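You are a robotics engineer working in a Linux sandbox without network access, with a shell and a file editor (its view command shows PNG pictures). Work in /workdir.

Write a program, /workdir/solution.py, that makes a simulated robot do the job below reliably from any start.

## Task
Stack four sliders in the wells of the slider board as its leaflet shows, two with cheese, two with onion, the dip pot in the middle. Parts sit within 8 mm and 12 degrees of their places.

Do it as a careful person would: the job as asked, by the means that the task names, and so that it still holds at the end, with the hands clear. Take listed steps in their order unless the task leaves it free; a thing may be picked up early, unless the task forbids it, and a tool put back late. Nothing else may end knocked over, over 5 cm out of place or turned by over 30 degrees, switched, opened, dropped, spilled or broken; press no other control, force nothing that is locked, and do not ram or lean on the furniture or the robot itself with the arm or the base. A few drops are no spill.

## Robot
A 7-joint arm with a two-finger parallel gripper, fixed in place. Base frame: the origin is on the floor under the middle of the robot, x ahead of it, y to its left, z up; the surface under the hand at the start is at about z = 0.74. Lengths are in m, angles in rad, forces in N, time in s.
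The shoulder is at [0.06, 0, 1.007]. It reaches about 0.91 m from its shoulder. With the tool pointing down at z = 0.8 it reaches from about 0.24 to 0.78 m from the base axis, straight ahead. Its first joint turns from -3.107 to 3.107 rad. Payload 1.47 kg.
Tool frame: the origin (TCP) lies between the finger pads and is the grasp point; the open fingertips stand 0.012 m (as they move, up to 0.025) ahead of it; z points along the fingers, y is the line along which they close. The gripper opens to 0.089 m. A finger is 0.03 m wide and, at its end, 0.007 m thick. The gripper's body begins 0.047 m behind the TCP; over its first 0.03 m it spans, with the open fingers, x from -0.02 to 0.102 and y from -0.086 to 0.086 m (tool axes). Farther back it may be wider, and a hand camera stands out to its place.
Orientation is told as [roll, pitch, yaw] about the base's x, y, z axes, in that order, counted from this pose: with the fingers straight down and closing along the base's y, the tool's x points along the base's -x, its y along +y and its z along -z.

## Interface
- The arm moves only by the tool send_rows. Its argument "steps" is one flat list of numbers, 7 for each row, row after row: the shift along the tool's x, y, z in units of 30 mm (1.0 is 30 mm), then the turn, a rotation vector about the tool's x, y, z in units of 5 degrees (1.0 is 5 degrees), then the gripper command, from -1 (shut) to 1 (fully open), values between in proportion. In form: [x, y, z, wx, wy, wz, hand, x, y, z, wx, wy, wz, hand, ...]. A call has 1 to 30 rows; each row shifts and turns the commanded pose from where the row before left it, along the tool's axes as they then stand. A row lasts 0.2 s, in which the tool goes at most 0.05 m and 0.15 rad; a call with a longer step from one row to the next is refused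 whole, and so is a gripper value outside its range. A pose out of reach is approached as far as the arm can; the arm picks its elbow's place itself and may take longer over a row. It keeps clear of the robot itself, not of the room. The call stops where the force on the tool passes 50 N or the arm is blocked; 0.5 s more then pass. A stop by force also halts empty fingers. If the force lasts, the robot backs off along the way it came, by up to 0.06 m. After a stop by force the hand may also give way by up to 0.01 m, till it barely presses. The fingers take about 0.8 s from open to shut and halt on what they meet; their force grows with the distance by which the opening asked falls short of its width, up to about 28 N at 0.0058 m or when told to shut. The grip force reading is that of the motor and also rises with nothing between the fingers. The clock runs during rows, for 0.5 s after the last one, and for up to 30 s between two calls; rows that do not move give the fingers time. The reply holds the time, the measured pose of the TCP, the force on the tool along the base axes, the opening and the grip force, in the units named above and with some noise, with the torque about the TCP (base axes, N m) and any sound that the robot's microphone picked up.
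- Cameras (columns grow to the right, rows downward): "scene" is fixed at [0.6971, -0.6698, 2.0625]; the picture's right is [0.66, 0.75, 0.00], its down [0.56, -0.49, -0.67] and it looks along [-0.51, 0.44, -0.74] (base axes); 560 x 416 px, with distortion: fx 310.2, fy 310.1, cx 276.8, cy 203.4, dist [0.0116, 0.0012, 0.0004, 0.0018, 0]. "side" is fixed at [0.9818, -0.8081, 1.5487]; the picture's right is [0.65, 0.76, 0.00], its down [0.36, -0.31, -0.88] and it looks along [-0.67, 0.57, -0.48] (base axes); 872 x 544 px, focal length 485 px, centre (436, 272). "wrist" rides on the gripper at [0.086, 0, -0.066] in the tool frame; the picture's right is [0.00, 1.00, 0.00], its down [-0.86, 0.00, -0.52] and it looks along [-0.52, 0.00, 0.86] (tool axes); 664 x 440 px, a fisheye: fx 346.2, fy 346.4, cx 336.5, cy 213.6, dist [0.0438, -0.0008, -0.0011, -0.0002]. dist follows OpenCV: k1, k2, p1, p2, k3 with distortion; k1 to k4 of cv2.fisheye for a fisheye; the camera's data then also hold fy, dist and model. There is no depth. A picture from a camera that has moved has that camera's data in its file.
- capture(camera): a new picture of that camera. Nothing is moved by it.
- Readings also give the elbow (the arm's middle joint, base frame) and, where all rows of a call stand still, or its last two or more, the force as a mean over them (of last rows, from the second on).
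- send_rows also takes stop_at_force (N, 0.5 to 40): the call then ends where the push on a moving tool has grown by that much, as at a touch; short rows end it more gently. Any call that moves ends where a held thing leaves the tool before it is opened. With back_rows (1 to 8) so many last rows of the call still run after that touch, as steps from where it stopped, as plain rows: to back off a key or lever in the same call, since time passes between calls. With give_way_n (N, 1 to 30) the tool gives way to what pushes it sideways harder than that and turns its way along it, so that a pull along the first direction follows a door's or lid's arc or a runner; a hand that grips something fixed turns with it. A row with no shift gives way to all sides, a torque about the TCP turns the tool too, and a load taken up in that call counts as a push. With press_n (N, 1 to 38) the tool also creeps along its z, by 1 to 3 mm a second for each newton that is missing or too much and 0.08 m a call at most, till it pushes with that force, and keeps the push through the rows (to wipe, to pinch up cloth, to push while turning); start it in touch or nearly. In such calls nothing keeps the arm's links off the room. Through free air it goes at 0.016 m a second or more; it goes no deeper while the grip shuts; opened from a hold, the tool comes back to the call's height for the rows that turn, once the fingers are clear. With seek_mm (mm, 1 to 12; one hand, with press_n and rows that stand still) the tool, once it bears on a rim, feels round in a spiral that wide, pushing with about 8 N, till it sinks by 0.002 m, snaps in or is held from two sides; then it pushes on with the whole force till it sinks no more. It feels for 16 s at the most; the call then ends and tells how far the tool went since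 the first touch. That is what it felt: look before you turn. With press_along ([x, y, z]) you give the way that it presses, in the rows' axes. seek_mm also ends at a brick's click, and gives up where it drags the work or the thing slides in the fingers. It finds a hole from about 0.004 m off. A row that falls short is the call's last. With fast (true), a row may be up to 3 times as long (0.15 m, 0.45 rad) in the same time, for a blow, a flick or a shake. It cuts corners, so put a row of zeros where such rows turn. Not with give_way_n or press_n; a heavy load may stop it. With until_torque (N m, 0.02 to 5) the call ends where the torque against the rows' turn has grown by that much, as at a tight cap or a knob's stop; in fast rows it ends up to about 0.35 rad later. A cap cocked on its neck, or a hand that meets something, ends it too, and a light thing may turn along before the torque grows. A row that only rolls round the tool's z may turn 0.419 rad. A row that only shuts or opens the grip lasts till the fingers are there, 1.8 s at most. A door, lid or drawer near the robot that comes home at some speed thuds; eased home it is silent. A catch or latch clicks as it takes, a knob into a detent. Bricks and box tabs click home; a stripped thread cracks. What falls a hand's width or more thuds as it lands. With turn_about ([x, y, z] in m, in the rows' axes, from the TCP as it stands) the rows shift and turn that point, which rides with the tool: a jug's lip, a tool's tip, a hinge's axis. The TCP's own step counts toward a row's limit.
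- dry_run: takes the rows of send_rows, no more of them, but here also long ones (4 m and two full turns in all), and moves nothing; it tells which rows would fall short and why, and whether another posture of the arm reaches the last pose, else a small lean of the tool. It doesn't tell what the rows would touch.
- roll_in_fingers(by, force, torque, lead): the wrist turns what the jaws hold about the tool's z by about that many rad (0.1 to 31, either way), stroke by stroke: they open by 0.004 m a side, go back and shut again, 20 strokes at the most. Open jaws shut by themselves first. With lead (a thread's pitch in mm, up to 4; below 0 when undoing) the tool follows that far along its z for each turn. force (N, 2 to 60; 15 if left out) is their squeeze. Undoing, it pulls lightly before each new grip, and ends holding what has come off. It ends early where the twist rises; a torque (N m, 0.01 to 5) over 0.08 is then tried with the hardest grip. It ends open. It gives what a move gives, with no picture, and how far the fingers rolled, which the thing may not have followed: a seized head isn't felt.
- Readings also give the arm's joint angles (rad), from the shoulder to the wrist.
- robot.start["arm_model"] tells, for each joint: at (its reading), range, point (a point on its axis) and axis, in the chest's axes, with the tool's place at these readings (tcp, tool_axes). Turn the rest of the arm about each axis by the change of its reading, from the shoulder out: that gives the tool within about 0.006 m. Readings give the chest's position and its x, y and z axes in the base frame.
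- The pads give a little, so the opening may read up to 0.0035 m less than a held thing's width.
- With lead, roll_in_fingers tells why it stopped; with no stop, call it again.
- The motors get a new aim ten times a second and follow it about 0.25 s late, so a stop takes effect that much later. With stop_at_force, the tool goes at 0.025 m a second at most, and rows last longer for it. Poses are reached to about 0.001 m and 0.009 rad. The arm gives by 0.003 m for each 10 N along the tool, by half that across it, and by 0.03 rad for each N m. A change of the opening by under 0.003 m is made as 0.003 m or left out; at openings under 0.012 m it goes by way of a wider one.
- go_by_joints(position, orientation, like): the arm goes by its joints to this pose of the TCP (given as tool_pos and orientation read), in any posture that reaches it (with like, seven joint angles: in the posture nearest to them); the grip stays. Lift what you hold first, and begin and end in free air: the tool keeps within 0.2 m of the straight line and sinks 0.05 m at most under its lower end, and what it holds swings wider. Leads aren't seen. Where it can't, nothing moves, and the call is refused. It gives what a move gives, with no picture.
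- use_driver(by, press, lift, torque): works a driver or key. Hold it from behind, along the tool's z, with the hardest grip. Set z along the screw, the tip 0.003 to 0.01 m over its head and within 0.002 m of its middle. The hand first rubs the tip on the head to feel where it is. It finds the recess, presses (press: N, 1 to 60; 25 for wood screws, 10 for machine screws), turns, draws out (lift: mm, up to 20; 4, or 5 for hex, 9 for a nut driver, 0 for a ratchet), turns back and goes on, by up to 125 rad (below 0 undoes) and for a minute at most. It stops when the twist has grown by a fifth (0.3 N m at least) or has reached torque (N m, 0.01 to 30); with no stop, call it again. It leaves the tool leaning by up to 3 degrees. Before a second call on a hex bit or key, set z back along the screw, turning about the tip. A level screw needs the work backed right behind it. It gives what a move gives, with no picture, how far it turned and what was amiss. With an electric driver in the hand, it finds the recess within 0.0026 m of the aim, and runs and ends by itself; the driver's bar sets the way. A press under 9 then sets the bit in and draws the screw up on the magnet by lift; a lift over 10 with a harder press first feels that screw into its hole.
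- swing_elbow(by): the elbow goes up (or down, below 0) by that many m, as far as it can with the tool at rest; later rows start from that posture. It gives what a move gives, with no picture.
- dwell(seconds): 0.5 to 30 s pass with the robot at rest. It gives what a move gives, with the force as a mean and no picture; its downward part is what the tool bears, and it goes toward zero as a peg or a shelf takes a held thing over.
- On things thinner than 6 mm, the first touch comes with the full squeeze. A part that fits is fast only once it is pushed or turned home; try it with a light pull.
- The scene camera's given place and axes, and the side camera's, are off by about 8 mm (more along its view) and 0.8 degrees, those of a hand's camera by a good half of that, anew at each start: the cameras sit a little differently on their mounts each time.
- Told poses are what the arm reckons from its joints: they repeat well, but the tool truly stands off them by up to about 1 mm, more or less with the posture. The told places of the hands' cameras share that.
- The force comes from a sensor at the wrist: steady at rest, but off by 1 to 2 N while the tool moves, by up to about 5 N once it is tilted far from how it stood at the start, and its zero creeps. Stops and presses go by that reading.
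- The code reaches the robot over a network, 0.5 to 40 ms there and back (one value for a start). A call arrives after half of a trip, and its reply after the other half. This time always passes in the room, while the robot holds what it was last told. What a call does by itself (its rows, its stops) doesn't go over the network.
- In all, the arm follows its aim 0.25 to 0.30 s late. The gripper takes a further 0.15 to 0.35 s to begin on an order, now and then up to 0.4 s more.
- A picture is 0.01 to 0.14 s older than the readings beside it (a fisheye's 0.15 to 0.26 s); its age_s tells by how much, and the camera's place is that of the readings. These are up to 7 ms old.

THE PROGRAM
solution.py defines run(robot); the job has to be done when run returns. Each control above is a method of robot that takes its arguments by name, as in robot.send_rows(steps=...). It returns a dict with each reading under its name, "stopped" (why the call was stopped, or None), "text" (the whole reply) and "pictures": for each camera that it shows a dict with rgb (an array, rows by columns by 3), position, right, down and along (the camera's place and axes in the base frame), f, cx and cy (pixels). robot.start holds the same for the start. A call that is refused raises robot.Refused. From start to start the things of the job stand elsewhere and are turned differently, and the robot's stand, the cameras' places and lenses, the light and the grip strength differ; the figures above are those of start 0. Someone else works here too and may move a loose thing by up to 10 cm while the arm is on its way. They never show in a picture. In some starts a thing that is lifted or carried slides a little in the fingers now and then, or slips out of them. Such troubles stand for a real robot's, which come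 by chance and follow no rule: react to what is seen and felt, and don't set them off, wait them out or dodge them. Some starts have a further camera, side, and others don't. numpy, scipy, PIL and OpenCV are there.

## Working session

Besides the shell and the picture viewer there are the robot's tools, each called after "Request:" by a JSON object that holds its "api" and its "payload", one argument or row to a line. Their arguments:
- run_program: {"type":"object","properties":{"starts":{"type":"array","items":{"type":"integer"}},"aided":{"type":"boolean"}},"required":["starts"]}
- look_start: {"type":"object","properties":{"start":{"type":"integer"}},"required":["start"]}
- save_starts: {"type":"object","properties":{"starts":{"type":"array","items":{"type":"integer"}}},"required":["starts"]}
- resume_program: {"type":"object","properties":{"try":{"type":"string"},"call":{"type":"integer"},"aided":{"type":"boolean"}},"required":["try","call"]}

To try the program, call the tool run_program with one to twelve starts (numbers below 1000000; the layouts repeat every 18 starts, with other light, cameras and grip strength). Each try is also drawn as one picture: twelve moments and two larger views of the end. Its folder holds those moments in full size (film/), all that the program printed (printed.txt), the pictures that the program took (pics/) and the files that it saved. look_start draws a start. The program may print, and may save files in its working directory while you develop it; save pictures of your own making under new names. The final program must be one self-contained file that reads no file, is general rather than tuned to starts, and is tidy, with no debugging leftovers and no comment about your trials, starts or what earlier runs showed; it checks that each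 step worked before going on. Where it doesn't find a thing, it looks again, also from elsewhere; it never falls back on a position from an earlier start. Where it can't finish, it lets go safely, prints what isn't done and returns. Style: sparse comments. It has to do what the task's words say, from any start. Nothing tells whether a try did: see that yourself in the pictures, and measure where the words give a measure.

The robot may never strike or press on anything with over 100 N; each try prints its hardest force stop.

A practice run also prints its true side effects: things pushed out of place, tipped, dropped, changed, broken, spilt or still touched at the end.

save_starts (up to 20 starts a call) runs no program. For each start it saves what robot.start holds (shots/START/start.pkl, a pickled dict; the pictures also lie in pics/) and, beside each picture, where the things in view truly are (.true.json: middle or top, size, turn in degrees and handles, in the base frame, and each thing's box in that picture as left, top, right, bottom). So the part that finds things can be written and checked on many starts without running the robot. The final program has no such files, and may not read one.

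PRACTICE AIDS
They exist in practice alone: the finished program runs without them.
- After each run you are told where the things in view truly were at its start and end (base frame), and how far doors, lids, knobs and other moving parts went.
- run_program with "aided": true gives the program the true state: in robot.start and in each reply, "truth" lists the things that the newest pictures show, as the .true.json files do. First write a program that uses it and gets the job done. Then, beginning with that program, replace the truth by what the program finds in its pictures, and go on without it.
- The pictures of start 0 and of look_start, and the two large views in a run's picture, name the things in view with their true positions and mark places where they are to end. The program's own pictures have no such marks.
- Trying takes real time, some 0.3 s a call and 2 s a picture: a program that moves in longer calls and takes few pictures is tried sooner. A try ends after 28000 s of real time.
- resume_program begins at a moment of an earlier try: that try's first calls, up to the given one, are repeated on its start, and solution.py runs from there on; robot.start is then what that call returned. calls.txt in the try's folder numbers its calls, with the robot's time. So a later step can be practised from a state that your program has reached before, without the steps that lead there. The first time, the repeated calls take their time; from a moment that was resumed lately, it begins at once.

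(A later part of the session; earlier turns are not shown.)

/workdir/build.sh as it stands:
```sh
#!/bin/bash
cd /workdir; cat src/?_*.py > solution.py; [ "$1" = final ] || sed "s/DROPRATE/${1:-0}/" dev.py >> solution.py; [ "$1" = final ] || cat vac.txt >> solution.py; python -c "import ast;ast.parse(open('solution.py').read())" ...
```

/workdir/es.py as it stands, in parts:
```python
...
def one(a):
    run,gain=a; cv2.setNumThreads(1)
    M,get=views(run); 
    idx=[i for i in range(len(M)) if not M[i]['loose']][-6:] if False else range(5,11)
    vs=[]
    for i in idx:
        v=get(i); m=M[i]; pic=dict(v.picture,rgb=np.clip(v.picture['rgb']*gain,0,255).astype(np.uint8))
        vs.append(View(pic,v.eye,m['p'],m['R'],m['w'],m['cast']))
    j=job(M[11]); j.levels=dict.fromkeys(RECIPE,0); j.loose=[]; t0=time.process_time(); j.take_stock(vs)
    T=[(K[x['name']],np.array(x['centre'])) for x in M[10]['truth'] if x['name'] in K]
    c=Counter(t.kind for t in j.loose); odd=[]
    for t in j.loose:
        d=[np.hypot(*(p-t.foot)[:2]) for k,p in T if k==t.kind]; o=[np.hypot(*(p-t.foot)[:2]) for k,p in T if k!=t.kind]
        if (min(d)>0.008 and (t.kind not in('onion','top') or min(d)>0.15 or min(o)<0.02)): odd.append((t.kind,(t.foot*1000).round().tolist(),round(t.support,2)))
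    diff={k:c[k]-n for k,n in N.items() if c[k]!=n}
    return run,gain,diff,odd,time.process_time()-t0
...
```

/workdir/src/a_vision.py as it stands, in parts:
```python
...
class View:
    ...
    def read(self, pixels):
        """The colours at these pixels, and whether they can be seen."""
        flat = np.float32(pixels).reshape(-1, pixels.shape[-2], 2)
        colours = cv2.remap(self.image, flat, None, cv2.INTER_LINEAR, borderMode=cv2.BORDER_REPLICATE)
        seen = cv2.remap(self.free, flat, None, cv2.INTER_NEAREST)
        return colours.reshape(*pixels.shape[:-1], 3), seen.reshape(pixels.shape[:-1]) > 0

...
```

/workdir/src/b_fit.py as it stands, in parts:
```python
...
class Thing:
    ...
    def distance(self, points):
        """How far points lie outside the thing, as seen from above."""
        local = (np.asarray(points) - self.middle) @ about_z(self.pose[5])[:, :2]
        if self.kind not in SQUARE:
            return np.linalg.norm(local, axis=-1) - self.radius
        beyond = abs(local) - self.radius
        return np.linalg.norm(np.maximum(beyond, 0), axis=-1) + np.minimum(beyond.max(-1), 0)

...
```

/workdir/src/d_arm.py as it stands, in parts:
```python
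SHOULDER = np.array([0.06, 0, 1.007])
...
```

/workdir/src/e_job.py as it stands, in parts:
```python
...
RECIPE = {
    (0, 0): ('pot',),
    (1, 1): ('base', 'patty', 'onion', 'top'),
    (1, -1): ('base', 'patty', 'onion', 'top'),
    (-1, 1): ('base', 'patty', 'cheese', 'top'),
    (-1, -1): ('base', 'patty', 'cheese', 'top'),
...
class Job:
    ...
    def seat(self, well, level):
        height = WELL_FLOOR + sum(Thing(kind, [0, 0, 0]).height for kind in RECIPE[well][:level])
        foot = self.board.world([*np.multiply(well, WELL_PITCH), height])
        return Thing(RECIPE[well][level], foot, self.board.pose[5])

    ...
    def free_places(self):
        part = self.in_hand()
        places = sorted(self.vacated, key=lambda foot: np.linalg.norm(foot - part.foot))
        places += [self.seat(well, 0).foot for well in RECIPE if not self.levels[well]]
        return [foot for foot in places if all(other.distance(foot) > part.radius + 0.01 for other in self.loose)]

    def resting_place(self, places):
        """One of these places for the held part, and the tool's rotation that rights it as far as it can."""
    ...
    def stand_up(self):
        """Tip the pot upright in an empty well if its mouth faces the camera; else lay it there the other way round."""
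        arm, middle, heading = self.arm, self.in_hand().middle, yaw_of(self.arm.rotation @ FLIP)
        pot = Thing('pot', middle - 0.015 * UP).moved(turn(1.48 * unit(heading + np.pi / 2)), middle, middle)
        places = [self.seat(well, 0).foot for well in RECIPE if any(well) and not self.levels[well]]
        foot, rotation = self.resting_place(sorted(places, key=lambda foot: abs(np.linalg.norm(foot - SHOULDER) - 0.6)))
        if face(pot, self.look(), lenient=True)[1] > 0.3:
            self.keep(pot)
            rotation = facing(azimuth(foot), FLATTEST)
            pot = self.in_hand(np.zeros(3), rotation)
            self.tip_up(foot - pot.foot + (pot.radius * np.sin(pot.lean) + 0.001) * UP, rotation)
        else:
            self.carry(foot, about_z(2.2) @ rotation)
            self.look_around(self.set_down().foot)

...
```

Request:
{"api": "run_program", "payload": {
  "starts": [7,12,6,0,3,9,14,16],
  "aided": true
}}

```text
start 7: the program ran to its end; ended at 206 s after 137 calls; force stops 0; side effects: none; picture: runs/051_start7/film.png
truly, at the start (base frame, m): slider board middle [0.373, 0.5, 0.748], turned -52.0 degrees; dip pot middle [0.289, 0.373, 0.755], turned 162.0 degrees; bun base middle [0.136, 0.493, 0.752], turned 135.0 degrees; grilled patty middle [0.181, 0.401, 0.747], turned -174.0 degrees; cheese square middle [0.43, 0.167, 0.751], turned -44.0 degrees; bun top middle [0.076, 0.552, 0.756], turned 135.0 degrees; bun base middle [0.194, 0.552, 0.752], turned -155.0 degrees; grilled patty middle [0.269, 0.28, 0.747], turned -144.0 degrees; cheese square middle [0.487, 0.227, 0.751], turned -38.0 degrees; bun top middle [0.135, 0.611, 0.756], turned -175.0 degrees; bun base middle [0.253, 0.611, 0.752],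 turned -85.0 degrees; grilled patty middle [0.353, 0.224, 0.751], turned -167.0 degrees; onion slice middle [0.544, 0.287, 0.752], turned -32.0 degrees; bun top middle [0.193, 0.67, 0.756], turned -125.0 degrees; bun base middle [0.311, 0.67, 0.752], turned -15.0 degrees; grilled patty middle [0.482, 0.358, 0.751], turned 168.0 degrees
truly, at the end (base frame, m): slider board middle [0.374, 0.5, 0.748], turned -52.0 degrees; dip pot middle [0.374, 0.5, 0.767], turned -43.0 degrees; bun base middle [0.136, 0.493, 0.752], turned 135.0 degrees; grilled patty middle [0.181, 0.401, 0.747], turned -174.0 degrees; cheese square middle [0.43, 0.167, 0.751], turned -44.0 degrees; bun top middle [0.076, 0.552, 0.756], turned 135.0 degrees; bun base middle [0.194, 0.552, 0.752], turned -155.0 degrees; grilled patty middle [0.269, 0.28, 0.747], turned -144.0 degrees; cheese square middle [0.487, 0.227, 0.751], turned -38.0 degrees; bun top middle [0.135, 0.611, 0.756], turned -175.0 degrees; bun base middle [0.253, 0.611, 0.752], turned -85.0 degrees; grilled patty middle [0.353, 0.224, 0.751], turned -167.0 degrees; onion slice middle [0.544, 0.287, 0.752], turned -32.0 degrees; bun top middle [0.193, 0.67, 0.756], turned -125.0 degrees; bun base middle [0.311, 0.67, 0.752], turned -15.0 degrees; grilled patty middle [0.482, 0.358, 0.751], turned 168.0 degrees
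Stopping: DEV END.
Not done: 4 x bun base, 4 x patty, 2 x onion, 2 x cheese, 4 x bun top

start 12: the program ran to its end; ended at 205 s after 144 calls; force stops 0; side effects: none; picture: runs/051_start12/film.png
truly, at the start (base frame, m): slider board middle [0.308, 0.556, 0.748], turned -47.0 degrees; dip pot middle [0.252, 0.411, 0.755], turned 154.0 degrees; bun base middle [0.181, 0.47, 0.748], turned 168.0 degrees; grilled patty middle [0.323, 0.346, 0.751], turned 136.0 degrees; cheese square middle [0.384, 0.288, 0.751], turned -44.0 degrees; bun top middle [0.077, 0.589, 0.756], turned 42.0 degrees; bun base middle [0.152, 0.644, 0.752], turned -158.0 degrees; grilled patty middle [0.38, 0.406, 0.751], turned 171.0 degrees; cheese square middle [0.441, 0.348, 0.751], turned -38.0 degrees; bun top middle [0.072, 0.681, 0.756], turned 34.0 degrees; bun base middle [0.213, 0.7, 0.752], turned -88.0 degrees; grilled patty middle [0.438, 0.466, 0.751], turned -154.0 degrees; onion slice middle [0.498, 0.408, 0.752], turned -32.0 degrees; bun top middle [0.157, 0.762, 0.756], turned -128.0 degrees; bun base middle [0.275, 0.756, 0.752], turned -18.0 degrees; grilled patty middle [0.618, 0.402, 0.747], turned 124.0 degrees
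truly, at the end (base frame, m): slider board middle [0.307, 0.557, 0.748], turned -47.0 degrees; dip pot middle [0.307, 0.557, 0.767], turned -48.0 degrees; bun base middle [0.181, 0.47, 0.748], turned 168.0 degrees; grilled patty middle [0.323, 0.346, 0.751], turned 136.0 degrees; cheese square middle [0.384, 0.288, 0.751], turned -44.0 degrees; bun top middle [0.077, 0.589, 0.756], turned 42.0 degrees; bun base middle [0.152, 0.644, 0.752], turned -158.0 degrees; grilled patty middle [0.38, 0.406, 0.751], turned 171.0 degrees; cheese square middle [0.441, 0.348, 0.751], turned -38.0 degrees; bun top middle [0.072, 0.681, 0.756], turned 34.0 degrees; bun base middle [0.213, 0.7, 0.752], turned -88.0 degrees; grilled patty middle [0.438, 0.466, 0.751], turned -154.0 degrees; onion slice middle [0.498, 0.408, 0.752], turned -32.0 degrees; bun top middle [0.157, 0.762, 0.756], turned -128.0 degrees; bun base middle [0.275, 0.756, 0.752], turned -18.0 degrees; grilled patty middle [0.618, 0.402, 0.747], turned 124.0 degrees
Stopping: DEV END.
Not done: 4 x bun base, 4 x patty, 2 x onion, 2 x cheese, 4 x bun top

start 6: the program ran to its end; ended at 211 s after 145 calls; force stops 0; side effects: none; picture: runs/051_start6/film.png
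truly, at the start (base frame, m): slider board middle [0.344, 0.529, 0.748], turned -56.0 degrees; dip pot middle [0.215, 0.383, 0.755], turned -48.0 degrees; bun base middle [0.174, 0.469, 0.748], turned -16.0 degrees; grilled patty middle [0.284, 0.346, 0.747], turned 12.0 degrees; cheese square middle [0.449, 0.251, 0.751], turned -43.0 degrees; bun top middle [0.043, 0.582, 0.756], turned 135.0 degrees; bun base middle [0.161, 0.58, 0.752], turned -155.0 degrees; grilled patty middle [0.445, 0.369, 0.751], turned 172.0 degrees; cheese square middle [0.506, 0.311, 0.751], turned -37.0 degrees; bun top middle [0.103, 0.64, 0.756], turned -175.0 degrees; bun base middle [0.416, 0.669, 0.748], turned 132.0 degrees; grilled patty middle [0.502, 0.429, 0.751], turned -153.0 degrees; onion slice middle [0.563, 0.372, 0.752], turned -31.0 degrees; bun top middle [0.162, 0.698, 0.756], turned -125.0 degrees; bun base middle [0.28, 0.696, 0.752], turned -15.0 degrees; grilled patty middle [0.558, 0.49, 0.751], turned -118.0 degrees
truly, at the end (base frame, m): slider board middle [0.344, 0.529, 0.748], turned -56.0 degrees; dip pot middle [0.345, 0.529, 0.767], turned 140.0 degrees; bun base middle [0.174, 0.469, 0.748], turned -16.0 degrees; grilled patty middle [0.284, 0.346, 0.747], turned 12.0 degrees; cheese square middle [0.449, 0.251, 0.751], turned -43.0 degrees; bun top middle [0.043, 0.582, 0.756], turned 135.0 degrees; bun base middle [0.161, 0.58, 0.752], turned -155.0 degrees; grilled patty middle [0.445, 0.369, 0.751], turned 172.0 degrees; cheese square middle [0.506, 0.311, 0.751], turned -37.0 degrees; bun top middle [0.103, 0.64, 0.756], turned -175.0 degrees; bun base middle [0.416, 0.669, 0.748], turned 132.0 degrees; grilled patty middle [0.502, 0.429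, 0.751], turned -153.0 degrees; onion slice middle [0.563, 0.372, 0.752], turned -31.0 degrees; bun top middle [0.162, 0.698, 0.756], turned -125.0 degrees; bun base middle [0.28, 0.696, 0.752], turned -15.0 degrees; grilled patty middle [0.558, 0.49, 0.751], turned -118.0 degrees
Stopping: DEV END.
Not done: 4 x bun base, 4 x patty, 2 x onion, 2 x cheese, 4 x bun top

start 0: the program ran to its end; ended at 210 s after 147 calls; force stops 0; side effects: none; picture: runs/051_start0/film.png
truly, at the start (base frame, m): slider board middle [0.455, 0.466, 0.748], turned -46.0 degrees; dip pot middle [0.524, 0.59, 0.755], turned -137.0 degrees; bun base middle [0.215, 0.48, 0.752], turned 138.0 degrees; grilled patty middle [0.417, 0.209, 0.751], turned 136.0 degrees; cheese square middle [0.477, 0.151, 0.751], turned -44.0 degrees; bun top middle [0.167, 0.568, 0.756], turned -107.0 degrees; bun base middle [0.271, 0.542, 0.752], turned -152.0 degrees; grilled patty middle [0.475, 0.269, 0.751], turned 171.0 degrees; cheese square middle [0.535, 0.21, 0.751], turned -38.0 degrees; bun top middle [0.247, 0.383, 0.752], turned 52.0 degrees; bun base middle [0.326, 0.604, 0.752], turned -82.0 degrees; grilled patty middle [0.344, 0.345, 0.747], turned -94.0 degrees; onion slice middle [0.593, 0.269, 0.752], turned -32.0 degrees; bun top middle [0.263, 0.66, 0.756], turned -122.0 degrees; bun base middle [0.381, 0.665, 0.752], turned -12.0 degrees; grilled patty middle [0.597, 0.381, 0.751], turned -51.0 degrees
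truly, at the end (base frame, m): slider board middle [0.455, 0.466, 0.748], turned -46.0 degrees; dip pot middle [0.454, 0.466, 0.767], turned 145.0 degrees; bun base middle [0.215, 0.48, 0.752], turned 138.0 degrees; grilled patty middle [0.417, 0.209, 0.751], turned 136.0 degrees; cheese square middle [0.477, 0.151, 0.751], turned -44.0 degrees; bun top middle [0.167, 0.568, 0.756], turned -107.0 degrees; bun base middle [0.271, 0.542, 0.752], turned -152.0 degrees; grilled patty middle [0.475, 0.269, 0.751], turned 171.0 degrees; cheese square middle [0.535, 0.21, 0.751], turned -38.0 degrees; bun top middle [0.247, 0.383, 0.752], turned 52.0 degrees; bun base middle [0.326, 0.604, 0.752], turned -82.0 degrees; grilled patty middle [0.344, 0.345, 0.747], turned -94.0 degrees; onion slice middle [0.593, 0.269, 0.752], turned -32.0 degrees; bun top middle [0.263, 0.66, 0.756], turned -122.0 degrees; bun base middle [0.381, 0.665, 0.752], turned -12.0 degrees; grilled patty middle [0.597, 0.381, 0.751], turned -51.0 degrees
Trying again: the dip pot slipped out of the fingers.
Stopping: DEV END.
Not done: 4 x bun base, 4 x patty, 2 x onion, 2 x cheese, 4 x bun top

start 3: the program ran to its end; ended at 209 s after 144 calls; force stops 0; side effects: none; picture: runs/051_start3/film.png
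truly, at the start (base frame, m): slider board middle [0.332, 0.435, 0.748], turned -141.0 degrees; dip pot middle [0.157, 0.32, 0.755], turned -54.0 degrees; bun base middle [0.066, 0.419, 0.752], turned 133.0 degrees; grilled patty middle [0.512, 0.164, 0.747], turned 137.0 degrees; cheese square middle [0.379, 0.138, 0.751], turned -45.0 degrees; bun top middle [0.009, 0.48, 0.756], turned 133.0 degrees; bun base middle [0.127, 0.475, 0.752], turned -157.0 degrees; grilled patty middle [0.32, 0.192, 0.751], turned 143.0 degrees; cheese square middle [0.437, 0.197, 0.751], turned -39.0 degrees; bun top middle [0.07, 0.537, 0.756], turned -177.0 degrees; bun base middle [0.188, 0.531, 0.752], turned -87.0 degrees; grilled patty middle [0.253, 0.288, 0.747], turned -115.0 degrees; onion slice middle [0.496, 0.256, 0.752], turned -33.0 degrees; bun top middle [0.13, 0.593, 0.756], turned -127.0 degrees; bun base middle [0.248, 0.588, 0.752], turned -17.0 degrees; grilled patty middle [0.431, 0.3, 0.751], turned -53.0 degrees
truly, at the end (base frame, m): slider board middle [0.331, 0.436, 0.748], turned -141.0 degrees; dip pot middle [0.33, 0.436, 0.767], turned 106.0 degrees; bun base middle [0.066, 0.419, 0.752], turned 133.0 degrees; grilled patty middle [0.512, 0.164, 0.747], turned 137.0 degrees; cheese square middle [0.379, 0.138, 0.751], turned -45.0 degrees; bun top middle [0.009, 0.48, 0.756], turned 133.0 degrees; bun base middle [0.127, 0.475, 0.752], turned -157.0 degrees; grilled patty middle [0.32, 0.192, 0.751], turned 143.0 degrees; cheese square middle [0.437, 0.197, 0.751], turned -39.0 degrees; bun top middle [0.07, 0.537, 0.756], turned -177.0 degrees; bun base middle [0.188, 0.531, 0.752], turned -87.0 degrees; grilled patty middle [0.253, 0.288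, 0.747], turned -115.0 degrees; onion slice middle [0.496, 0.256, 0.752], turned -33.0 degrees; bun top middle [0.13, 0.593, 0.756], turned -127.0 degrees; bun base middle [0.248, 0.588, 0.752], turned -17.0 degrees; grilled patty middle [0.431, 0.3, 0.751], turned -53.0 degrees
Stopping: DEV END.
Not done: 4 x bun base, 4 x patty, 2 x onion, 2 x cheese, 4 x bun top

start 9: the program ran to its end; ended at 212 s after 137 calls; force stops 0; side effects: none; picture: runs/051_start9/film.png
truly, at the start (base frame, m): slider board middle [0.451, 0.493, 0.748], turned 132.0 degrees; dip pot middle [0.274, 0.406, 0.755], turned -12.0 degrees; bun base middle [0.18, 0.45, 0.752], turned 136.0 degrees; grilled patty middle [0.48, 0.257, 0.751], turned 80.0 degrees; cheese square middle [0.497, 0.167, 0.751], turned -46.0 degrees; bun top middle [0.12, 0.509, 0.756], turned 136.0 degrees; bun base middle [0.238, 0.51, 0.752], turned -154.0 degrees; grilled patty middle [0.321, 0.331, 0.747], turned -175.0 degrees; cheese square middle [0.557, 0.225, 0.751], turned -40.0 degrees; bun top middle [0.178, 0.568, 0.756], turned -174.0 degrees; bun base middle [0.296, 0.569, 0.752], turned -84.0 degrees; grilled patty middle [0.559, 0.343, 0.751], turned -156.0 degrees; onion slice middle [0.617, 0.283, 0.752], turned -34.0 degrees; bun top middle [0.236, 0.628, 0.756], turned -124.0 degrees; bun base middle [0.354, 0.628, 0.752], turned -14.0 degrees; grilled patty middle [0.618, 0.401, 0.751], turned -121.0 degrees
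truly, at the end (base frame, m): slider board middle [0.451, 0.493, 0.748], turned 132.0 degrees; dip pot middle [0.451, 0.493, 0.767], turned 171.0 degrees; bun base middle [0.18, 0.45, 0.752], turned 136.0 degrees; grilled patty middle [0.48, 0.257, 0.751], turned 80.0 degrees; cheese square middle [0.497, 0.167, 0.751], turned -46.0 degrees; bun top middle [0.12, 0.509, 0.756], turned 136.0 degrees; bun base middle [0.238, 0.51, 0.752], turned -154.0 degrees; grilled patty middle [0.321, 0.331, 0.747], turned -175.0 degrees; cheese square middle [0.557, 0.225, 0.751], turned -40.0 degrees; bun top middle [0.178, 0.568, 0.756], turned -174.0 degrees; bun base middle [0.296, 0.569, 0.752], turned -84.0 degrees; grilled patty middle [0.559, 0.343, 0.751], turned -156.0 degrees; onion slice middle [0.617, 0.283, 0.752], turned -34.0 degrees; bun top middle [0.236, 0.628, 0.756], turned -124.0 degrees; bun base middle [0.354, 0.628, 0.752], turned -14.0 degrees; grilled patty middle [0.618, 0.401, 0.751], turned -121.0 degrees
Stopping: DEV END.
Not done: 4 x bun base, 4 x patty, 2 x onion, 2 x cheese, 4 x bun top

start 14: the program ran to its end; ended at 216 s after 145 calls; force stops 0; side effects: none; picture: runs/051_start14/film.png
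truly, at the start (base frame, m): slider board middle [0.428, 0.526, 0.748], turned -43.0 degrees; dip pot middle [0.222, 0.35, 0.755], turned -161.0 degrees; bun base middle [0.174, 0.519, 0.752], turned 132.0 degrees; grilled patty middle [0.256, 0.424, 0.747], turned -112.0 degrees; cheese square middle [0.455, 0.201, 0.751], turned -44.0 degrees; bun top middle [0.118, 0.581, 0.756], turned 132.0 degrees; bun base middle [0.236, 0.575, 0.752], turned -158.0 degrees; grilled patty middle [0.334, 0.356, 0.747], turned -100.0 degrees; cheese square middle [0.513, 0.26, 0.751], turned -38.0 degrees; bun top middle [0.179, 0.637, 0.756], turned -178.0 degrees; bun base middle [0.297, 0.63, 0.752], turned -88.0 degrees; grilled patty middle [0.511, 0.378, 0.751], turned -154.0 degrees; onion slice middle [0.571, 0.32, 0.752], turned -32.0 degrees; bun top middle [0.241, 0.693, 0.756], turned -128.0 degrees; bun base middle [0.359, 0.686, 0.752], turned -18.0 degrees; grilled patty middle [0.568, 0.438, 0.751], turned -119.0 degrees
truly, at the end (base frame, m): slider board middle [0.427, 0.526, 0.748], turned -43.0 degrees; dip pot middle [0.427, 0.527, 0.767], turned 14.0 degrees; bun base middle [0.174, 0.519, 0.752], turned 132.0 degrees; grilled patty middle [0.256, 0.424, 0.747], turned -112.0 degrees; cheese square middle [0.455, 0.201, 0.751], turned -44.0 degrees; bun top middle [0.118, 0.581, 0.756], turned 132.0 degrees; bun base middle [0.236, 0.575, 0.752], turned -158.0 degrees; grilled patty middle [0.334, 0.356, 0.747], turned -100.0 degrees; cheese square middle [0.513, 0.26, 0.751], turned -38.0 degrees; bun top middle [0.179, 0.637, 0.756], turned -178.0 degrees; bun base middle [0.297, 0.63, 0.752], turned -88.0 degrees; grilled patty middle [0.511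, 0.378, 0.751], turned -154.0 degrees; onion slice middle [0.571, 0.32, 0.752], turned -32.0 degrees; bun top middle [0.241, 0.693, 0.756], turned -128.0 degrees; bun base middle [0.359, 0.686, 0.752], turned -18.0 degrees; grilled patty middle [0.568, 0.438, 0.751], turned -119.0 degrees
Stopping: DEV END.
Not done: 4 x bun base, 4 x patty, 2 x onion, 2 x cheese, 4 x bun top

start 16: the program ran to its end; ended at 128 s after 87 calls; force stops 0; side effects: none; picture: runs/051_start16/film.png
truly, at the start (base frame, m): slider board middle [0.419, 0.43, 0.748], turned -41.0 degrees; dip pot middle [0.24, 0.289, 0.755], turned -148.0 degrees; bun base middle [0.153, 0.409, 0.752], turned 138.0 degrees; grilled patty middle [0.319, 0.322, 0.747], turned 39.0 degrees; cheese square middle [0.444, 0.111, 0.751], turned -45.0 degrees; bun top middle [0.09, 0.465, 0.756], turned 138.0 degrees; bun base middle [0.208, 0.471, 0.752], turned -152.0 degrees; grilled patty middle [0.412, 0.183, 0.751], turned -66.0 degrees; cheese square middle [0.502, 0.17, 0.751], turned -39.0 degrees; bun top middle [0.146, 0.527, 0.756], turned -172.0 degrees; bun base middle [0.264, 0.532, 0.752], turned -82.0 degrees; grilled patty middle [0.501, 0.288, 0.751], turned -155.0 degrees; onion slice middle [0.561, 0.229, 0.752], turned -33.0 degrees; bun top middle [0.246, 0.652, 0.756], turned -44.0 degrees; bun base middle [0.319, 0.594, 0.752], turned -12.0 degrees; grilled patty middle [0.56, 0.347, 0.751], turned -120.0 degrees
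truly, at the end (base frame, m): slider board middle [0.419, 0.43, 0.748], turned -41.0 degrees; dip pot middle [0.418, 0.43, 0.767], turned -150.0 degrees; bun base middle [0.153, 0.409, 0.752], turned 138.0 degrees; grilled patty middle [0.319, 0.321, 0.747], turned 40.0 degrees; cheese square middle [0.444, 0.111, 0.751], turned -45.0 degrees; bun top middle [0.09, 0.465, 0.756], turned 138.0 degrees; bun base middle [0.208, 0.471, 0.752], turned -152.0 degrees; grilled patty middle [0.412, 0.183, 0.751], turned -66.0 degrees; cheese square middle [0.502, 0.17, 0.751], turned -39.0 degrees; bun top middle [0.146, 0.527, 0.756], turned -172.0 degrees; bun base middle [0.264, 0.532, 0.752], turned -82.0 degrees; grilled patty middle [0.501, 0.288, 0.751], turned -155.0 degrees; onion slice middle [0.561, 0.229, 0.752], turned -33.0 degrees; bun top middle [0.246, 0.652, 0.756], turned -44.0 degrees; bun base middle [0.319, 0.594, 0.752], turned -12.0 degrees; grilled patty middle [0.56, 0.347, 0.751], turned -120.0 degrees
Stopping: DEV END.
Not done: 4 x bun base, 4 x patty, 2 x onion, 2 x cheese, 4 x bun top
```

```bash
cd /workdir && cp -r src bak/src_051; for r in runs/051_*; do echo == $r; grep -E "DROP pot|PRINT|PICK|MOUTH|LETGO|GRIPPED|CPU|STOCK.*pot" $r/trace.txt | cut -c1-130; done
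```

```text
== runs/051_start0
  43.2 STOCK pot [523.1, 589.6, 741.0] lean 0.0 sup 0.94 ERR [-0.9, -0.4, 1.0] tilt 0
  43.2 PICK pot [523.1, 589.6, 741.0] lean 0.0 sup 0.94 ERR [-0.9, -0.4, 1.0] tilt 0
  75.7 GRIPPED 0.0353 12.4
  78.9 DROP pot [0.505 0.556 0.744] d 10 h 0.774
  81.1 PRINT Trying again: DROP.
  91.2 STOCK overturned pot [510.3, 600.6, 741.6] lean 0.0 sup 0.93 ERR [-0.7, -0.4, 1.4] tilt 85 dyaw -1.6
  98.0 PICK overturned pot [510.3, 600.6, 741.6] lean 0.0 sup 0.93 ERR [-0.7, -0.4, 1.4] tilt 85 dyaw -1.6
 114.2 GRIPPED 0.0353 10.1
 115.2 MOUTH (np.float64(1.0), np.float64(0.7959183673469388))
 128.1 LETGO pot [452.2, 391.4, 763.2] lean 33.2 sup 0.00 ERR [-2.0, -1.8, 0.8] tilt 34
 138.8 STOCK pot [450.3, 389.7, 753.1] lean 0.0 sup 0.99 ERR [-0.7, -0.3, 1.1] tilt 0
 138.8 STOCK overturned pot [520.0, 195.3, 743.3] lean 0.0 sup 0.73 ERR [69.0, -194.7, -6.9] tilt 0 dyaw 10.8
 146.3 PICK pot [450.3, 389.7, 753.1] lean 0.0 sup 0.99 ERR [-0.7, -0.3, 1.1] tilt 0
 159.4 GRIPPED 0.0347 7.5
 164.9 PRINT Trying again: the dip pot slipped out of the fingers.
 174.8 STOCK overturned pot [520.0, 195.3, 743.3] lean 0.0 sup 0.73 ERR [65.0, -269.7, -6.9] tilt 0 dyaw 11.8
 174.8 STOCK pot [454.5, 464.4, 752.6] lean 0.0 sup 0.98 ERR [-0.5, -0.6, 0.6] tilt 0
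 181.0 PICK pot [454.5, 464.4, 752.6] lean 0.0 sup 0.98 ERR [-0.5, -0.6, 0.6] tilt 0
 196.4 GRIPPED 0.0353 10.1
 203.8 LETGO pot [454.4, 465.9, 753.1] lean 0.1 sup 0.76 ERR [0.5, -0.1, 1.1] tilt 0
 209.7 PRINT Stopping: DEV END.
 209.7 PRINT Not done: 4 x bun base, 4 x patty, 2 x onion, 2 x cheese, 4 x bun top
 209.7 CPU 30.119894976
== runs/051_start12
  40.2 STOCK pot [251.0, 410.6, 739.6] lean 0.0 sup 0.93 ERR [-1.0, -0.4, -0.4] tilt 0
  40.2 PICK pot [251.0, 410.6, 739.6] lean 0.0 sup 0.93 ERR [-1.0, -0.4, -0.4] tilt 0
  68.0 GRIPPED 0.0357 9.4
  70.9 DROP pot [0.267 0.451 0.743] d 11 h 0.772
  73.4 PRINT Trying again: DROP.
  82.2 STOCK overturned pot [232.2, 422.8, 740.4] lean 0.0 sup 0.89 ERR [-0.8, -1.2, 0.1] tilt 85 dyaw -2.9
  89.7 PICK overturned pot [232.2, 422.8, 740.4] lean 0.0 sup 0.89 ERR [-0.8, -1.2, 0.1] tilt 85 dyaw -2.9
 105.6 GRIPPED 0.036 11.7
 106.6 MOUTH (np.float64(1.0), np.float64(0.0))
 115.4 LETGO overturned pot [304.6, 482.6, 752.3] lean 0.1 sup 0.83 ERR [0.6, -0.5, 0.0] tilt 86 dyaw -2.9
 126.8 STOCK overturned pot [303.7, 487.6, 751.6] lean 0.0 sup 0.94 ERR [-0.3, -0.4, -0.7] tilt 86 dyaw -0.6
 132.4 PICK overturned pot [303.7, 487.6, 751.6] lean 0.0 sup 0.94 ERR [-0.3, -0.4, -0.7] tilt 86 dyaw -0.6
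 146.5 GRIPPED 0.0347 7.2
 147.5 MOUTH (np.float64(1.0), np.float64(0.9311224489795918))
 158.7 LETGO pot [304.9, 482.8, 758.5] lean 16.9 sup 0.00 ERR [-1.2, -2.2, 1.8] tilt 18
 169.2 STOCK pot [304.4, 483.8, 752.0] lean 0.0 sup 0.93 ERR [-0.6, -0.2, 0.0] tilt 0
 175.1 PICK pot [304.4, 483.8, 752.0] lean 0.0 sup 0.93 ERR [-0.6, -0.2, 0.0] tilt 0
 190.3 GRIPPED 0.0357 9.7
 198.2 LETGO pot [306.5, 556.3, 751.8] lean 0.1 sup 0.80 ERR [-0.5, -0.7, -0.2] tilt 0
 204.7 PRINT Stopping: DEV END.
 204.7 PRINT Not done: 4 x bun base, 4 x patty, 2 x onion, 2 x cheese, 4 x bun top
 204.7 CPU 25.480640199
== runs/051_start14
  47.4 STOCK pot [222.0, 350.5, 739.1] lean 0.0 sup 0.93 ERR [-0.0, 0.5, -0.9] tilt 0
  47.4 PICK pot [222.0, 350.5, 739.1] lean 0.0 sup 0.93 ERR [-0.0, 0.5, -0.9] tilt 0
  74.5 GRIPPED 0.0344 4.6
  78.5 DROP pot [0.354 0.462 0.746] d 8 h 0.773
  80.7 PRINT Trying again: DROP.
  89.8 STOCK overturned pot [323.0, 427.2, 739.1] lean 0.0 sup 0.93 ERR [-0.0, 0.2, -1.1] tilt 85 dyaw -10.2
  96.1 PICK overturned pot [323.0, 427.2, 739.1] lean 0.0 sup 0.93 ERR [-0.0, 0.2, -1.1] tilt 85 dyaw -10.2
 110.9 GRIPPED 0.0356 10.4
 112.0 MOUTH (np.float64(1.0), np.float64(0.0))
 120.3 LETGO overturned pot [431.5, 452.9, 751.5] lean 0.2 sup 0.87 ERR [0.5, 0.9, -0.7] tilt 85 dyaw -10.0
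 131.9 STOCK overturned pot [431.0, 452.3, 751.8] lean 0.0 sup 0.98 ERR [0.0, -0.7, -0.5] tilt 85 dyaw -10.4
 139.9 PICK overturned pot [431.0, 452.3, 751.8] lean 0.0 sup 0.98 ERR [0.0, -0.7, -0.5] tilt 85 dyaw -10.4
 156.2 GRIPPED 0.036 9.8
 157.2 MOUTH (np.float64(1.0), np.float64(0.9451530612244898))
 168.8 LETGO pot [431.7, 453.8, 757.8] lean 17.2 sup 0.00 ERR [-0.5, -0.8, 1.1] tilt 17
 179.6 STOCK pot [431.4, 454.1, 750.7] lean 0.0 sup 0.97 ERR [0.4, 0.1, -1.3] tilt 0
 186.7 PICK pot [431.4, 454.1, 750.7] lean 0.0 sup 0.97 ERR [0.4, 0.1, -1.3] tilt 0
 201.8 GRIPPED 0.0356 10.5
 209.5 LETGO pot [427.1, 526.5, 751.1] lean 0.2 sup 0.87 ERR [0.2, -0.5, -0.9] tilt 0
 215.9 PRINT Stopping: DEV END.
 215.9 PRINT Not done: 4 x bun base, 4 x patty, 2 x onion, 2 x cheese, 4 x bun top
 215.9 CPU 28.997627596
== runs/051_start16
  40.5 STOCK pot [238.9, 288.4, 738.7] lean 0.0 sup 0.94 ERR [-1.1, -0.6, -1.3] tilt 0
  40.5 PICK pot [238.9, 288.4, 738.7] lean 0.0 sup 0.94 ERR [-1.1, -0.6, -1.3] tilt 0
  74.6 GRIPPED 0.0356 11.1
  77.5 DROP pot [0.343 0.371 0.746] d 4 h 0.772
  79.7 PRINT Trying again: DROP.
  89.0 STOCK pot [338.3, 366.1, 747.1] lean 36.5 sup 0.96 ERR [-0.6, 0.4, -1.9] tilt 37
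  96.3 PICK pot [338.3, 366.1, 747.1] lean 36.5 sup 0.96 ERR [-0.6, 0.4, -1.9] tilt 37
 111.7 GRIPPED 0.0352 7.9
 122.2 LETGO pot [417.5, 430.0, 750.8] lean 0.2 sup 0.84 ERR [-0.5, 0.0, -1.2] tilt 0
 128.4 PRINT Stopping: DEV END.
 128.4 PRINT Not done: 4 x bun base, 4 x patty, 2 x onion, 2 x cheese, 4 x bun top
 128.4 CPU 22.37877949
== runs/051_start3
  43.4 STOCK pot [156.1, 319.7, 739.8] lean 0.0 sup 0.97 ERR [-0.9, -0.3, -0.2] tilt 0
  43.4 PICK pot [156.1, 319.7, 739.8] lean 0.0 sup 0.97 ERR [-0.9, -0.3, -0.2] tilt 0
  72.2 GRIPPED 0.0355 7.9
  75.1 DROP pot [0.25  0.381 0.746] d 6 h 0.772
  77.5 PRINT Trying again: DROP.
  86.5 STOCK overturned pot [223.2, 355.4, 739.9] lean 0.0 sup 0.89 ERR [-0.8, -0.6, -0.4] tilt 85 dyaw 1.9
  93.5 PICK overturned pot [223.2, 355.4, 739.9] lean 0.0 sup 0.89 ERR [-0.8, -0.6, -0.4] tilt 85 dyaw 1.9
 106.3 GRIPPED 0.0348 4.8
 107.3 MOUTH (np.float64(1.0), np.float64(0.0))
 116.2 LETGO overturned pot [257.3, 442.3, 750.8] lean 0.2 sup 0.84 ERR [1.3, 0.4, -1.5] tilt 87 dyaw 1.6
 127.8 STOCK overturned pot [256.2, 441.8, 751.7] lean 0.0 sup 0.94 ERR [0.2, -0.2, -0.5] tilt 86 dyaw 1.0
 135.6 PICK overturned pot [256.2, 441.8, 751.7] lean 0.0 sup 0.94 ERR [0.2, -0.2, -0.5] tilt 86 dyaw 1.0
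 148.9 GRIPPED 0.0348 5.2
 149.9 MOUTH (np.float64(1.0), np.float64(0.9770408163265306))
 162.0 LETGO pot [257.6, 442.7, 758.3] lean 16.9 sup 0.00 ERR [-0.6, -0.3, 0.7] tilt 18
 172.9 STOCK pot [255.1, 444.1, 752.2] lean 0.0 sup 0.95 ERR [-0.9, 0.1, 0.2] tilt 0
 179.3 PICK pot [255.1, 444.1, 752.2] lean 0.0 sup 0.95 ERR [-0.9, 0.1, 0.2] tilt 0
 194.9 GRIPPED 0.0355 8.7
 202.8 LETGO pot [329.8, 435.8, 752.1] lean 0.2 sup 0.76 ERR [-0.2, -0.3, 0.1] tilt 0
 209.2 PRINT Stopping: DEV END.
 209.2 PRINT Not done: 4 x bun base, 4 x patty, 2 x onion, 2 x cheese, 4 x bun top
 209.2 CPU 27.173828579
== runs/051_start6
  46.3 STOCK pot [214.8, 383.1, 739.0] lean 0.0 sup 0.94 ERR [-0.2, 0.1, -1.0] tilt 0
  46.3 PICK pot [214.8, 383.1, 739.0] lean 0.0 sup 0.94 ERR [-0.2, 0.1, -1.0] tilt 0
  73.6 GRIPPED 0.0355 8.7
  76.2 DROP pot [0.276 0.453 0.745] d 9 h 0.772
  79.0 PRINT Trying again: DROP.
  88.4 STOCK overturned pot [245.2, 432.4, 740.3] lean 0.0 sup 0.91 ERR [-0.8, 0.4, 0.0] tilt 85 dyaw 0.3
  94.8 PICK overturned pot [245.2, 432.4, 740.3] lean 0.0 sup 0.91 ERR [-0.8, 0.4, 0.0] tilt 85 dyaw 0.3
 109.9 GRIPPED 0.0352 7.8
 110.9 MOUTH (np.float64(1.0), np.float64(0.0))
 120.0 LETGO overturned pot [330.1, 456.7, 751.0] lean 0.4 sup 0.79 ERR [1.2, 0.7, -2.2] tilt 87 dyaw -1.7
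 131.5 STOCK overturned pot [329.3, 452.6, 752.4] lean 0.0 sup 0.96 ERR [0.3, -0.4, 0.1] tilt 85 dyaw -2.4
 137.3 PICK overturned pot [329.3, 452.6, 752.4] lean 0.0 sup 0.96 ERR [0.3, -0.4, 0.1] tilt 85 dyaw -2.4
 153.2 GRIPPED 0.0355 9.9
 154.2 MOUTH (np.float64(1.0), np.float64(0.9885204081632653))
 166.1 LETGO pot [330.0, 456.2, 758.8] lean 17.1 sup 0.00 ERR [0.3, 0.0, 0.1] tilt 17
 177.2 STOCK pot [330.9, 458.4, 751.9] lean 0.0 sup 0.96 ERR [-0.1, 0.4, -0.1] tilt 0
 182.5 PICK pot [330.9, 458.4, 751.9] lean 0.0 sup 0.96 ERR [-0.1, 0.4, -0.1] tilt 0
 195.7 GRIPPED 0.0348 7.2
 204.2 LETGO pot [344.6, 528.9, 752.0] lean 0.2 sup 0.83 ERR [-0.4, -0.2, 0.0] tilt 0
 211.2 PRINT Stopping: DEV END.
 211.2 PRINT Not done: 4 x bun base, 4 x patty, 2 x onion, 2 x cheese, 4 x bun top
 211.2 CPU 22.613446569999997
== runs/051_start7
  41.1 STOCK pot [288.7, 372.6, 740.3] lean 0.0 sup 0.97 ERR [-0.3, -0.4, 0.3] tilt 0
  41.1 PICK pot [288.7, 372.6, 740.3] lean 0.0 sup 0.97 ERR [-0.3, -0.4, 0.3] tilt 0
  69.4 GRIPPED 0.0348 5.7
  71.5 DROP pot [0.316 0.414 0.744] d 8 h 0.773
  73.8 PRINT Trying again: DROP.
  83.5 STOCK overturned pot [282.5, 375.5, 740.6] lean 0.0 sup 0.87 ERR [-0.5, -0.5, 0.4] tilt 85 dyaw -2.1
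  91.2 PICK overturned pot [282.5, 375.5, 740.6] lean 0.0 sup 0.87 ERR [-0.5, -0.5, 0.4] tilt 85 dyaw -2.1
 104.3 GRIPPED 0.0348 4.7
 105.3 MOUTH (np.float64(1.0), np.float64(0.0))
 114.0 LETGO overturned pot [364.9, 426.8, 750.5] lean 0.3 sup 0.83 ERR [1.9, -0.2, -1.8] tilt 87 dyaw -0.4
 125.7 STOCK overturned pot [363.6, 427.0, 752.7] lean 0.0 sup 0.96 ERR [0.6, -0.0, 0.5] tilt 86 dyaw -1.0
 132.4 PICK overturned pot [363.6, 427.0, 752.7] lean 0.0 sup 0.96 ERR [0.6, -0.0, 0.5] tilt 86 dyaw -1.0
 146.0 GRIPPED 0.0348 6.6
 147.0 MOUTH (np.float64(1.0), np.float64(0.9375))
 159.0 LETGO pot [364.5, 425.6, 759.2] lean 17.0 sup 0.00 ERR [-1.0, -1.8, 2.6] tilt 19
 170.1 STOCK pot [364.6, 425.2, 752.8] lean 0.0 sup 0.99 ERR [-0.4, 0.2, 0.8] tilt 0
 176.3 PICK pot [364.6, 425.2, 752.8] lean 0.0 sup 0.99 ERR [-0.4, 0.2, 0.8] tilt 0
 191.0 GRIPPED 0.0352 6.2
 199.3 LETGO pot [373.7, 499.5, 753.0] lean 0.2 sup 0.86 ERR [-0.3, -0.6, 1.0] tilt 0
 205.9 PRINT Stopping: DEV END.
 205.9 PRINT Not done: 4 x bun base, 4 x patty, 2 x onion, 2 x cheese, 4 x bun top
 205.9 CPU 30.390981658
== runs/051_start9
  43.2 STOCK pot [274.8, 406.6, 743.5] lean 0.0 sup 0.98 ERR [0.8, 0.6, 3.5] tilt 0
  43.2 PICK pot [274.8, 406.6, 743.5] lean 0.0 sup 0.98 ERR [0.8, 0.6, 3.5] tilt 0
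  70.0 GRIPPED 0.0344 4.0
  72.6 DROP pot [0.356 0.446 0.746] d 12 h 0.773
  74.8 PRINT Trying again: DROP.
  84.6 STOCK overturned pot [331.6, 429.8, 741.3] lean 0.0 sup 0.93 ERR [-0.4, -0.2, 1.0] tilt 85 dyaw -4.4
  92.2 PICK overturned pot [331.6, 429.8, 741.3] lean 0.0 sup 0.93 ERR [-0.4, -0.2, 1.0] tilt 85 dyaw -4.4
 105.5 GRIPPED 0.0347 5.2
 106.6 MOUTH (np.float64(1.0), np.float64(0.0))
 115.3 LETGO overturned pot [446.5, 419.4, 751.5] lean 0.1 sup 0.86 ERR [0.4, 0.4, -0.7] tilt 86 dyaw -4.1
 127.1 STOCK overturned pot [445.8, 419.3, 752.9] lean 0.0 sup 0.97 ERR [0.8, 0.3, 0.6] tilt 86 dyaw -4.0
 135.3 PICK overturned pot [445.8, 419.3, 752.9] lean 0.0 sup 0.97 ERR [0.8, 0.3, 0.6] tilt 86 dyaw -4.0
 149.1 GRIPPED 0.0347 5.7
 150.2 MOUTH (np.float64(1.0), np.float64(0.9579081632653061))
 162.0 LETGO pot [447.1, 419.7, 758.7] lean 16.9 sup 0.00 ERR [0.0, -2.1, 2.1] tilt 18
 172.9 STOCK pot [446.7, 418.1, 752.1] lean 0.0 sup 0.99 ERR [-0.3, 0.1, 0.1] tilt 0
 181.4 PICK pot [446.7, 418.1, 752.1] lean 0.0 sup 0.99 ERR [-0.3, 0.1, 0.1] tilt 0
 195.3 GRIPPED 0.0353 6.4
 204.5 LETGO pot [450.8, 492.9, 752.6] lean 0.3 sup 0.78 ERR [-0.3, -0.0, 0.6] tilt 0
 211.5 PRINT Stopping: DEV END.
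 211.5 PRINT Not done: 4 x bun base, 4 x patty, 2 x onion, 2 x cheese, 4 x bun top
 211.5 CPU 31.167462084
```

```bash
cd /workdir && python - <<'E'
def sub(f,a,b,n=1):
    s=open(f).read(); assert s.count(a)>=1,(f,a); open(f,'w').write(s.replace(a,b) if n==0 else s.replace(a,b,n))
f='src/e_job.py'
sub(f,"places += [self.seat(well, 0).foot for well in RECIPE if not self.levels[well]]","places += [self.seat(well, 0).foot for well in RECIPE if any(well) and not self.levels[well]]")
sub(f,"""        places = [self.seat(well, 0).foot for well in RECIPE if any(well) and not self.levels[well]]
        foot, rotation = self.resting_place(sorted(places, key=lambda foot: abs(np.linalg.norm(foot - SHOULDER) - 0.6)))
""","""        foot, rotation = self.resting_place(sorted(self.free_places(), key=lambda foot: (
            self.board.distance(foot) > 0, abs(np.linalg.norm(foot - SHOULDER) - 0.6))))
""")
sub('es.py',"        if (min(d)>0.008","        if not d or (min(d)>0.008")
E
time python es.py 1 '029*' '022*' '023*' '019*' '030*'
```

```text
029_start134 1.0 {} [('top', [126.0, 799.0, 744.0], np.float64(0.97))]
019_start26 1.0 {} [('top', [126.0, 798.0, 742.0], np.float64(0.96))]
40 {(1.0, 'miss'): 0, (1.0, 'odd'): 2} 16.744410845000004
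real	4m21.602s
user	8m24.225s
sys	0m0.738s
```

```bash
cd /workdir && ./build.sh -1; cat chk.py | head -40; cat ev3.sh
```

```text
1335 solution.py
# summary of runs from their traces
import sys,re,numpy as np
for run in sys.argv[1:]:
    L=open(f'runs/{run}/trace.txt').read().split('\n'); g=lambda k:[l for l in L if k in l]
    sq={}
    kind=None
    for l in L:
        m=re.search(r'PICK (\w+)',l)
        if m: kind=m[1]
        m=re.search(r'GRIPPED (\S+) (\S+)',l)
        if m: sq.setdefault(kind,[]).append(float(m[2]))
    gaps=[float(l.split()[-1]) for l in g('PLAN')]; tilts=[float(l.split()[5]) for l in g('PLAN')]
    fi=[i for i,l in enumerate(L) if 'CALIB' in l]; st=sum('STOCK' in l for l in L[:fi[0]]) if fi else 0
    print(run,'stock',st,'pics',len(g(' PIC ')),'picks',len(g('PICK')),'holds',len(g('HOLD1')),'notsit',len(g('NOTSIT')),'none',len(g('follow None')),'unwind',len(g('UNWIND')),'gap %.1f tilt %.0f'%(min(gaps),max(tilts)),' '.join('%s %.1f-%.1f'%(k,min(v),max(v)) for k,v in sq.items()))
#!/bin/bash
# events of a run
grep -E "${3:-PICK|PLAN.*False|follow None|PRINT|DROP [a-z]|REST|PLACED|NOTSIT|Error|File}" runs/$1/trace.txt | grep -v "again: DROP" | sed -E 's/(PLACED \([-0-9, ]*\) \w+).*/\1/' | cut -c1-${2:-110}
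```

Request:
{"api": "run_program", "payload": {
  "starts": [3,9],
  "aided": true
}}

```text
start 3: the program ran to its end; ended at 883 s after 600 calls; force stops 0; side effects: none; picture: runs/052_start3/film.png
truly, at the start (base frame, m): slider board middle [0.332, 0.435, 0.748], turned -141.0 degrees; dip pot middle [0.157, 0.32, 0.755], turned -54.0 degrees; bun base middle [0.066, 0.419, 0.752], turned 133.0 degrees; grilled patty middle [0.512, 0.164, 0.747], turned 137.0 degrees; cheese square middle [0.379, 0.138, 0.751], turned -45.0 degrees; bun top middle [0.009, 0.48, 0.756], turned 133.0 degrees; bun base middle [0.127, 0.475, 0.752], turned -157.0 degrees; grilled patty middle [0.32, 0.192, 0.751], turned 143.0 degrees; cheese square middle [0.437, 0.197, 0.751], turned -39.0 degrees; bun top middle [0.07, 0.537, 0.756], turned -177.0 degrees; bun base middle [0.188, 0.531, 0.752], turned -87.0 degrees; grilled patty middle [0.253, 0.288, 0.747], turned -115.0 degrees; onion slice middle [0.496, 0.256, 0.752], turned -33.0 degrees; bun top middle [0.13, 0.593, 0.756], turned -127.0 degrees; bun base middle [0.248, 0.588, 0.752], turned -17.0 degrees; grilled patty middle [0.431, 0.3, 0.751], turned -53.0 degrees
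truly, at the end (base frame, m): slider board middle [0.332, 0.435, 0.748], turned -141.0 degrees; dip pot middle [0.332, 0.435, 0.767], turned -92.0 degrees; bun base middle [0.259, 0.444, 0.76], turned -72.0 degrees; grilled patty middle [0.322, 0.364, 0.775], turned 157.0 degrees; cheese square middle [0.325, 0.363, 0.784], turned -52.0 degrees; bun top middle [0.34, 0.509, 0.801], turned 75.0 degrees; bun base middle [0.34, 0.509, 0.76], turned 161.0 degrees; grilled patty middle [0.259, 0.444, 0.775], turned 146.0 degrees; cheese square middle [0.259, 0.443, 0.784], turned -50.0 degrees; bun top middle [0.325, 0.363, 0.799], turned 134.0 degrees; bun base middle [0.325, 0.363, 0.76], turned -125.0 degrees; grilled patty middle [0.405, 0.429, 0.775], turned -132.0 degrees; onion slice middle [0.405, 0.429, 0.785], turned -24.0 degrees; bun top middle [0.405, 0.429, 0.801], turned -171.0 degrees; bun base middle [0.405, 0.429, 0.76], turned -50.0 degrees; grilled patty middle [0.34, 0.51, 0.775], turned -37.0 degrees
Trying again: the bun top slipped out of the fingers.
Done: four sliders and the dip pot are on the board.

start 9: the program ran to its end; ended at 961 s after 612 calls; force stops 0; side effects: none; picture: runs/052_start9/film.png
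truly, at the start (base frame, m): slider board middle [0.451, 0.493, 0.748], turned 132.0 degrees; dip pot middle [0.274, 0.406, 0.755], turned -12.0 degrees; bun base middle [0.18, 0.45, 0.752], turned 136.0 degrees; grilled patty middle [0.48, 0.257, 0.751], turned 80.0 degrees; cheese square middle [0.497, 0.167, 0.751], turned -46.0 degrees; bun top middle [0.12, 0.509, 0.756], turned 136.0 degrees; bun base middle [0.238, 0.51, 0.752], turned -154.0 degrees; grilled patty middle [0.321, 0.331, 0.747], turned -175.0 degrees; cheese square middle [0.557, 0.225, 0.751], turned -40.0 degrees; bun top middle [0.178, 0.568, 0.756], turned -174.0 degrees; bun base middle [0.296, 0.569, 0.752], turned -84.0 degrees; grilled patty middle [0.559, 0.343, 0.751], turned -156.0 degrees; onion slice middle [0.617, 0.283, 0.752], turned -34.0 degrees; bun top middle [0.236, 0.628, 0.756], turned -124.0 degrees; bun base middle [0.354, 0.628, 0.752], turned -14.0 degrees; grilled patty middle [0.618, 0.401, 0.751], turned -121.0 degrees
truly, at the end (base frame, m): slider board middle [0.451, 0.493, 0.748], turned 132.0 degrees; dip pot middle [0.45, 0.493, 0.767], turned -33.0 degrees; bun base middle [0.378, 0.498, 0.76], turned -127.0 degrees; grilled patty middle [0.447, 0.42, 0.775], turned 90.0 degrees; cheese square middle [0.447, 0.421, 0.784], turned -48.0 degrees; bun top middle [0.455, 0.567, 0.801], turned 94.0 degrees; bun base middle [0.456, 0.567, 0.76], turned 168.0 degrees; grilled patty middle [0.377, 0.497, 0.775], turned 174.0 degrees; cheese square middle [0.378, 0.497, 0.784], turned -48.0 degrees; bun top middle [0.447, 0.42, 0.799], turned 149.0 degrees; bun base middle [0.447, 0.42, 0.76], turned -118.0 degrees; grilled patty middle [0.525, 0.489,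 0.775], turned -149.0 degrees; onion slice middle [0.525, 0.489, 0.785], turned -19.0 degrees; bun top middle [0.524, 0.489, 0.801], turned -157.0 degrees; bun base middle [0.525, 0.489, 0.76], turned -22.0 degrees; grilled patty middle [0.455, 0.567, 0.775], turned -123.0 degrees
Done: four sliders and the dip pot are on the board.
```

```bash
cd /workdir && ./build.sh 0.5; rm -rf bak/src_052; cp -r src bak/src_052
```

```text
1335 solution.py
```

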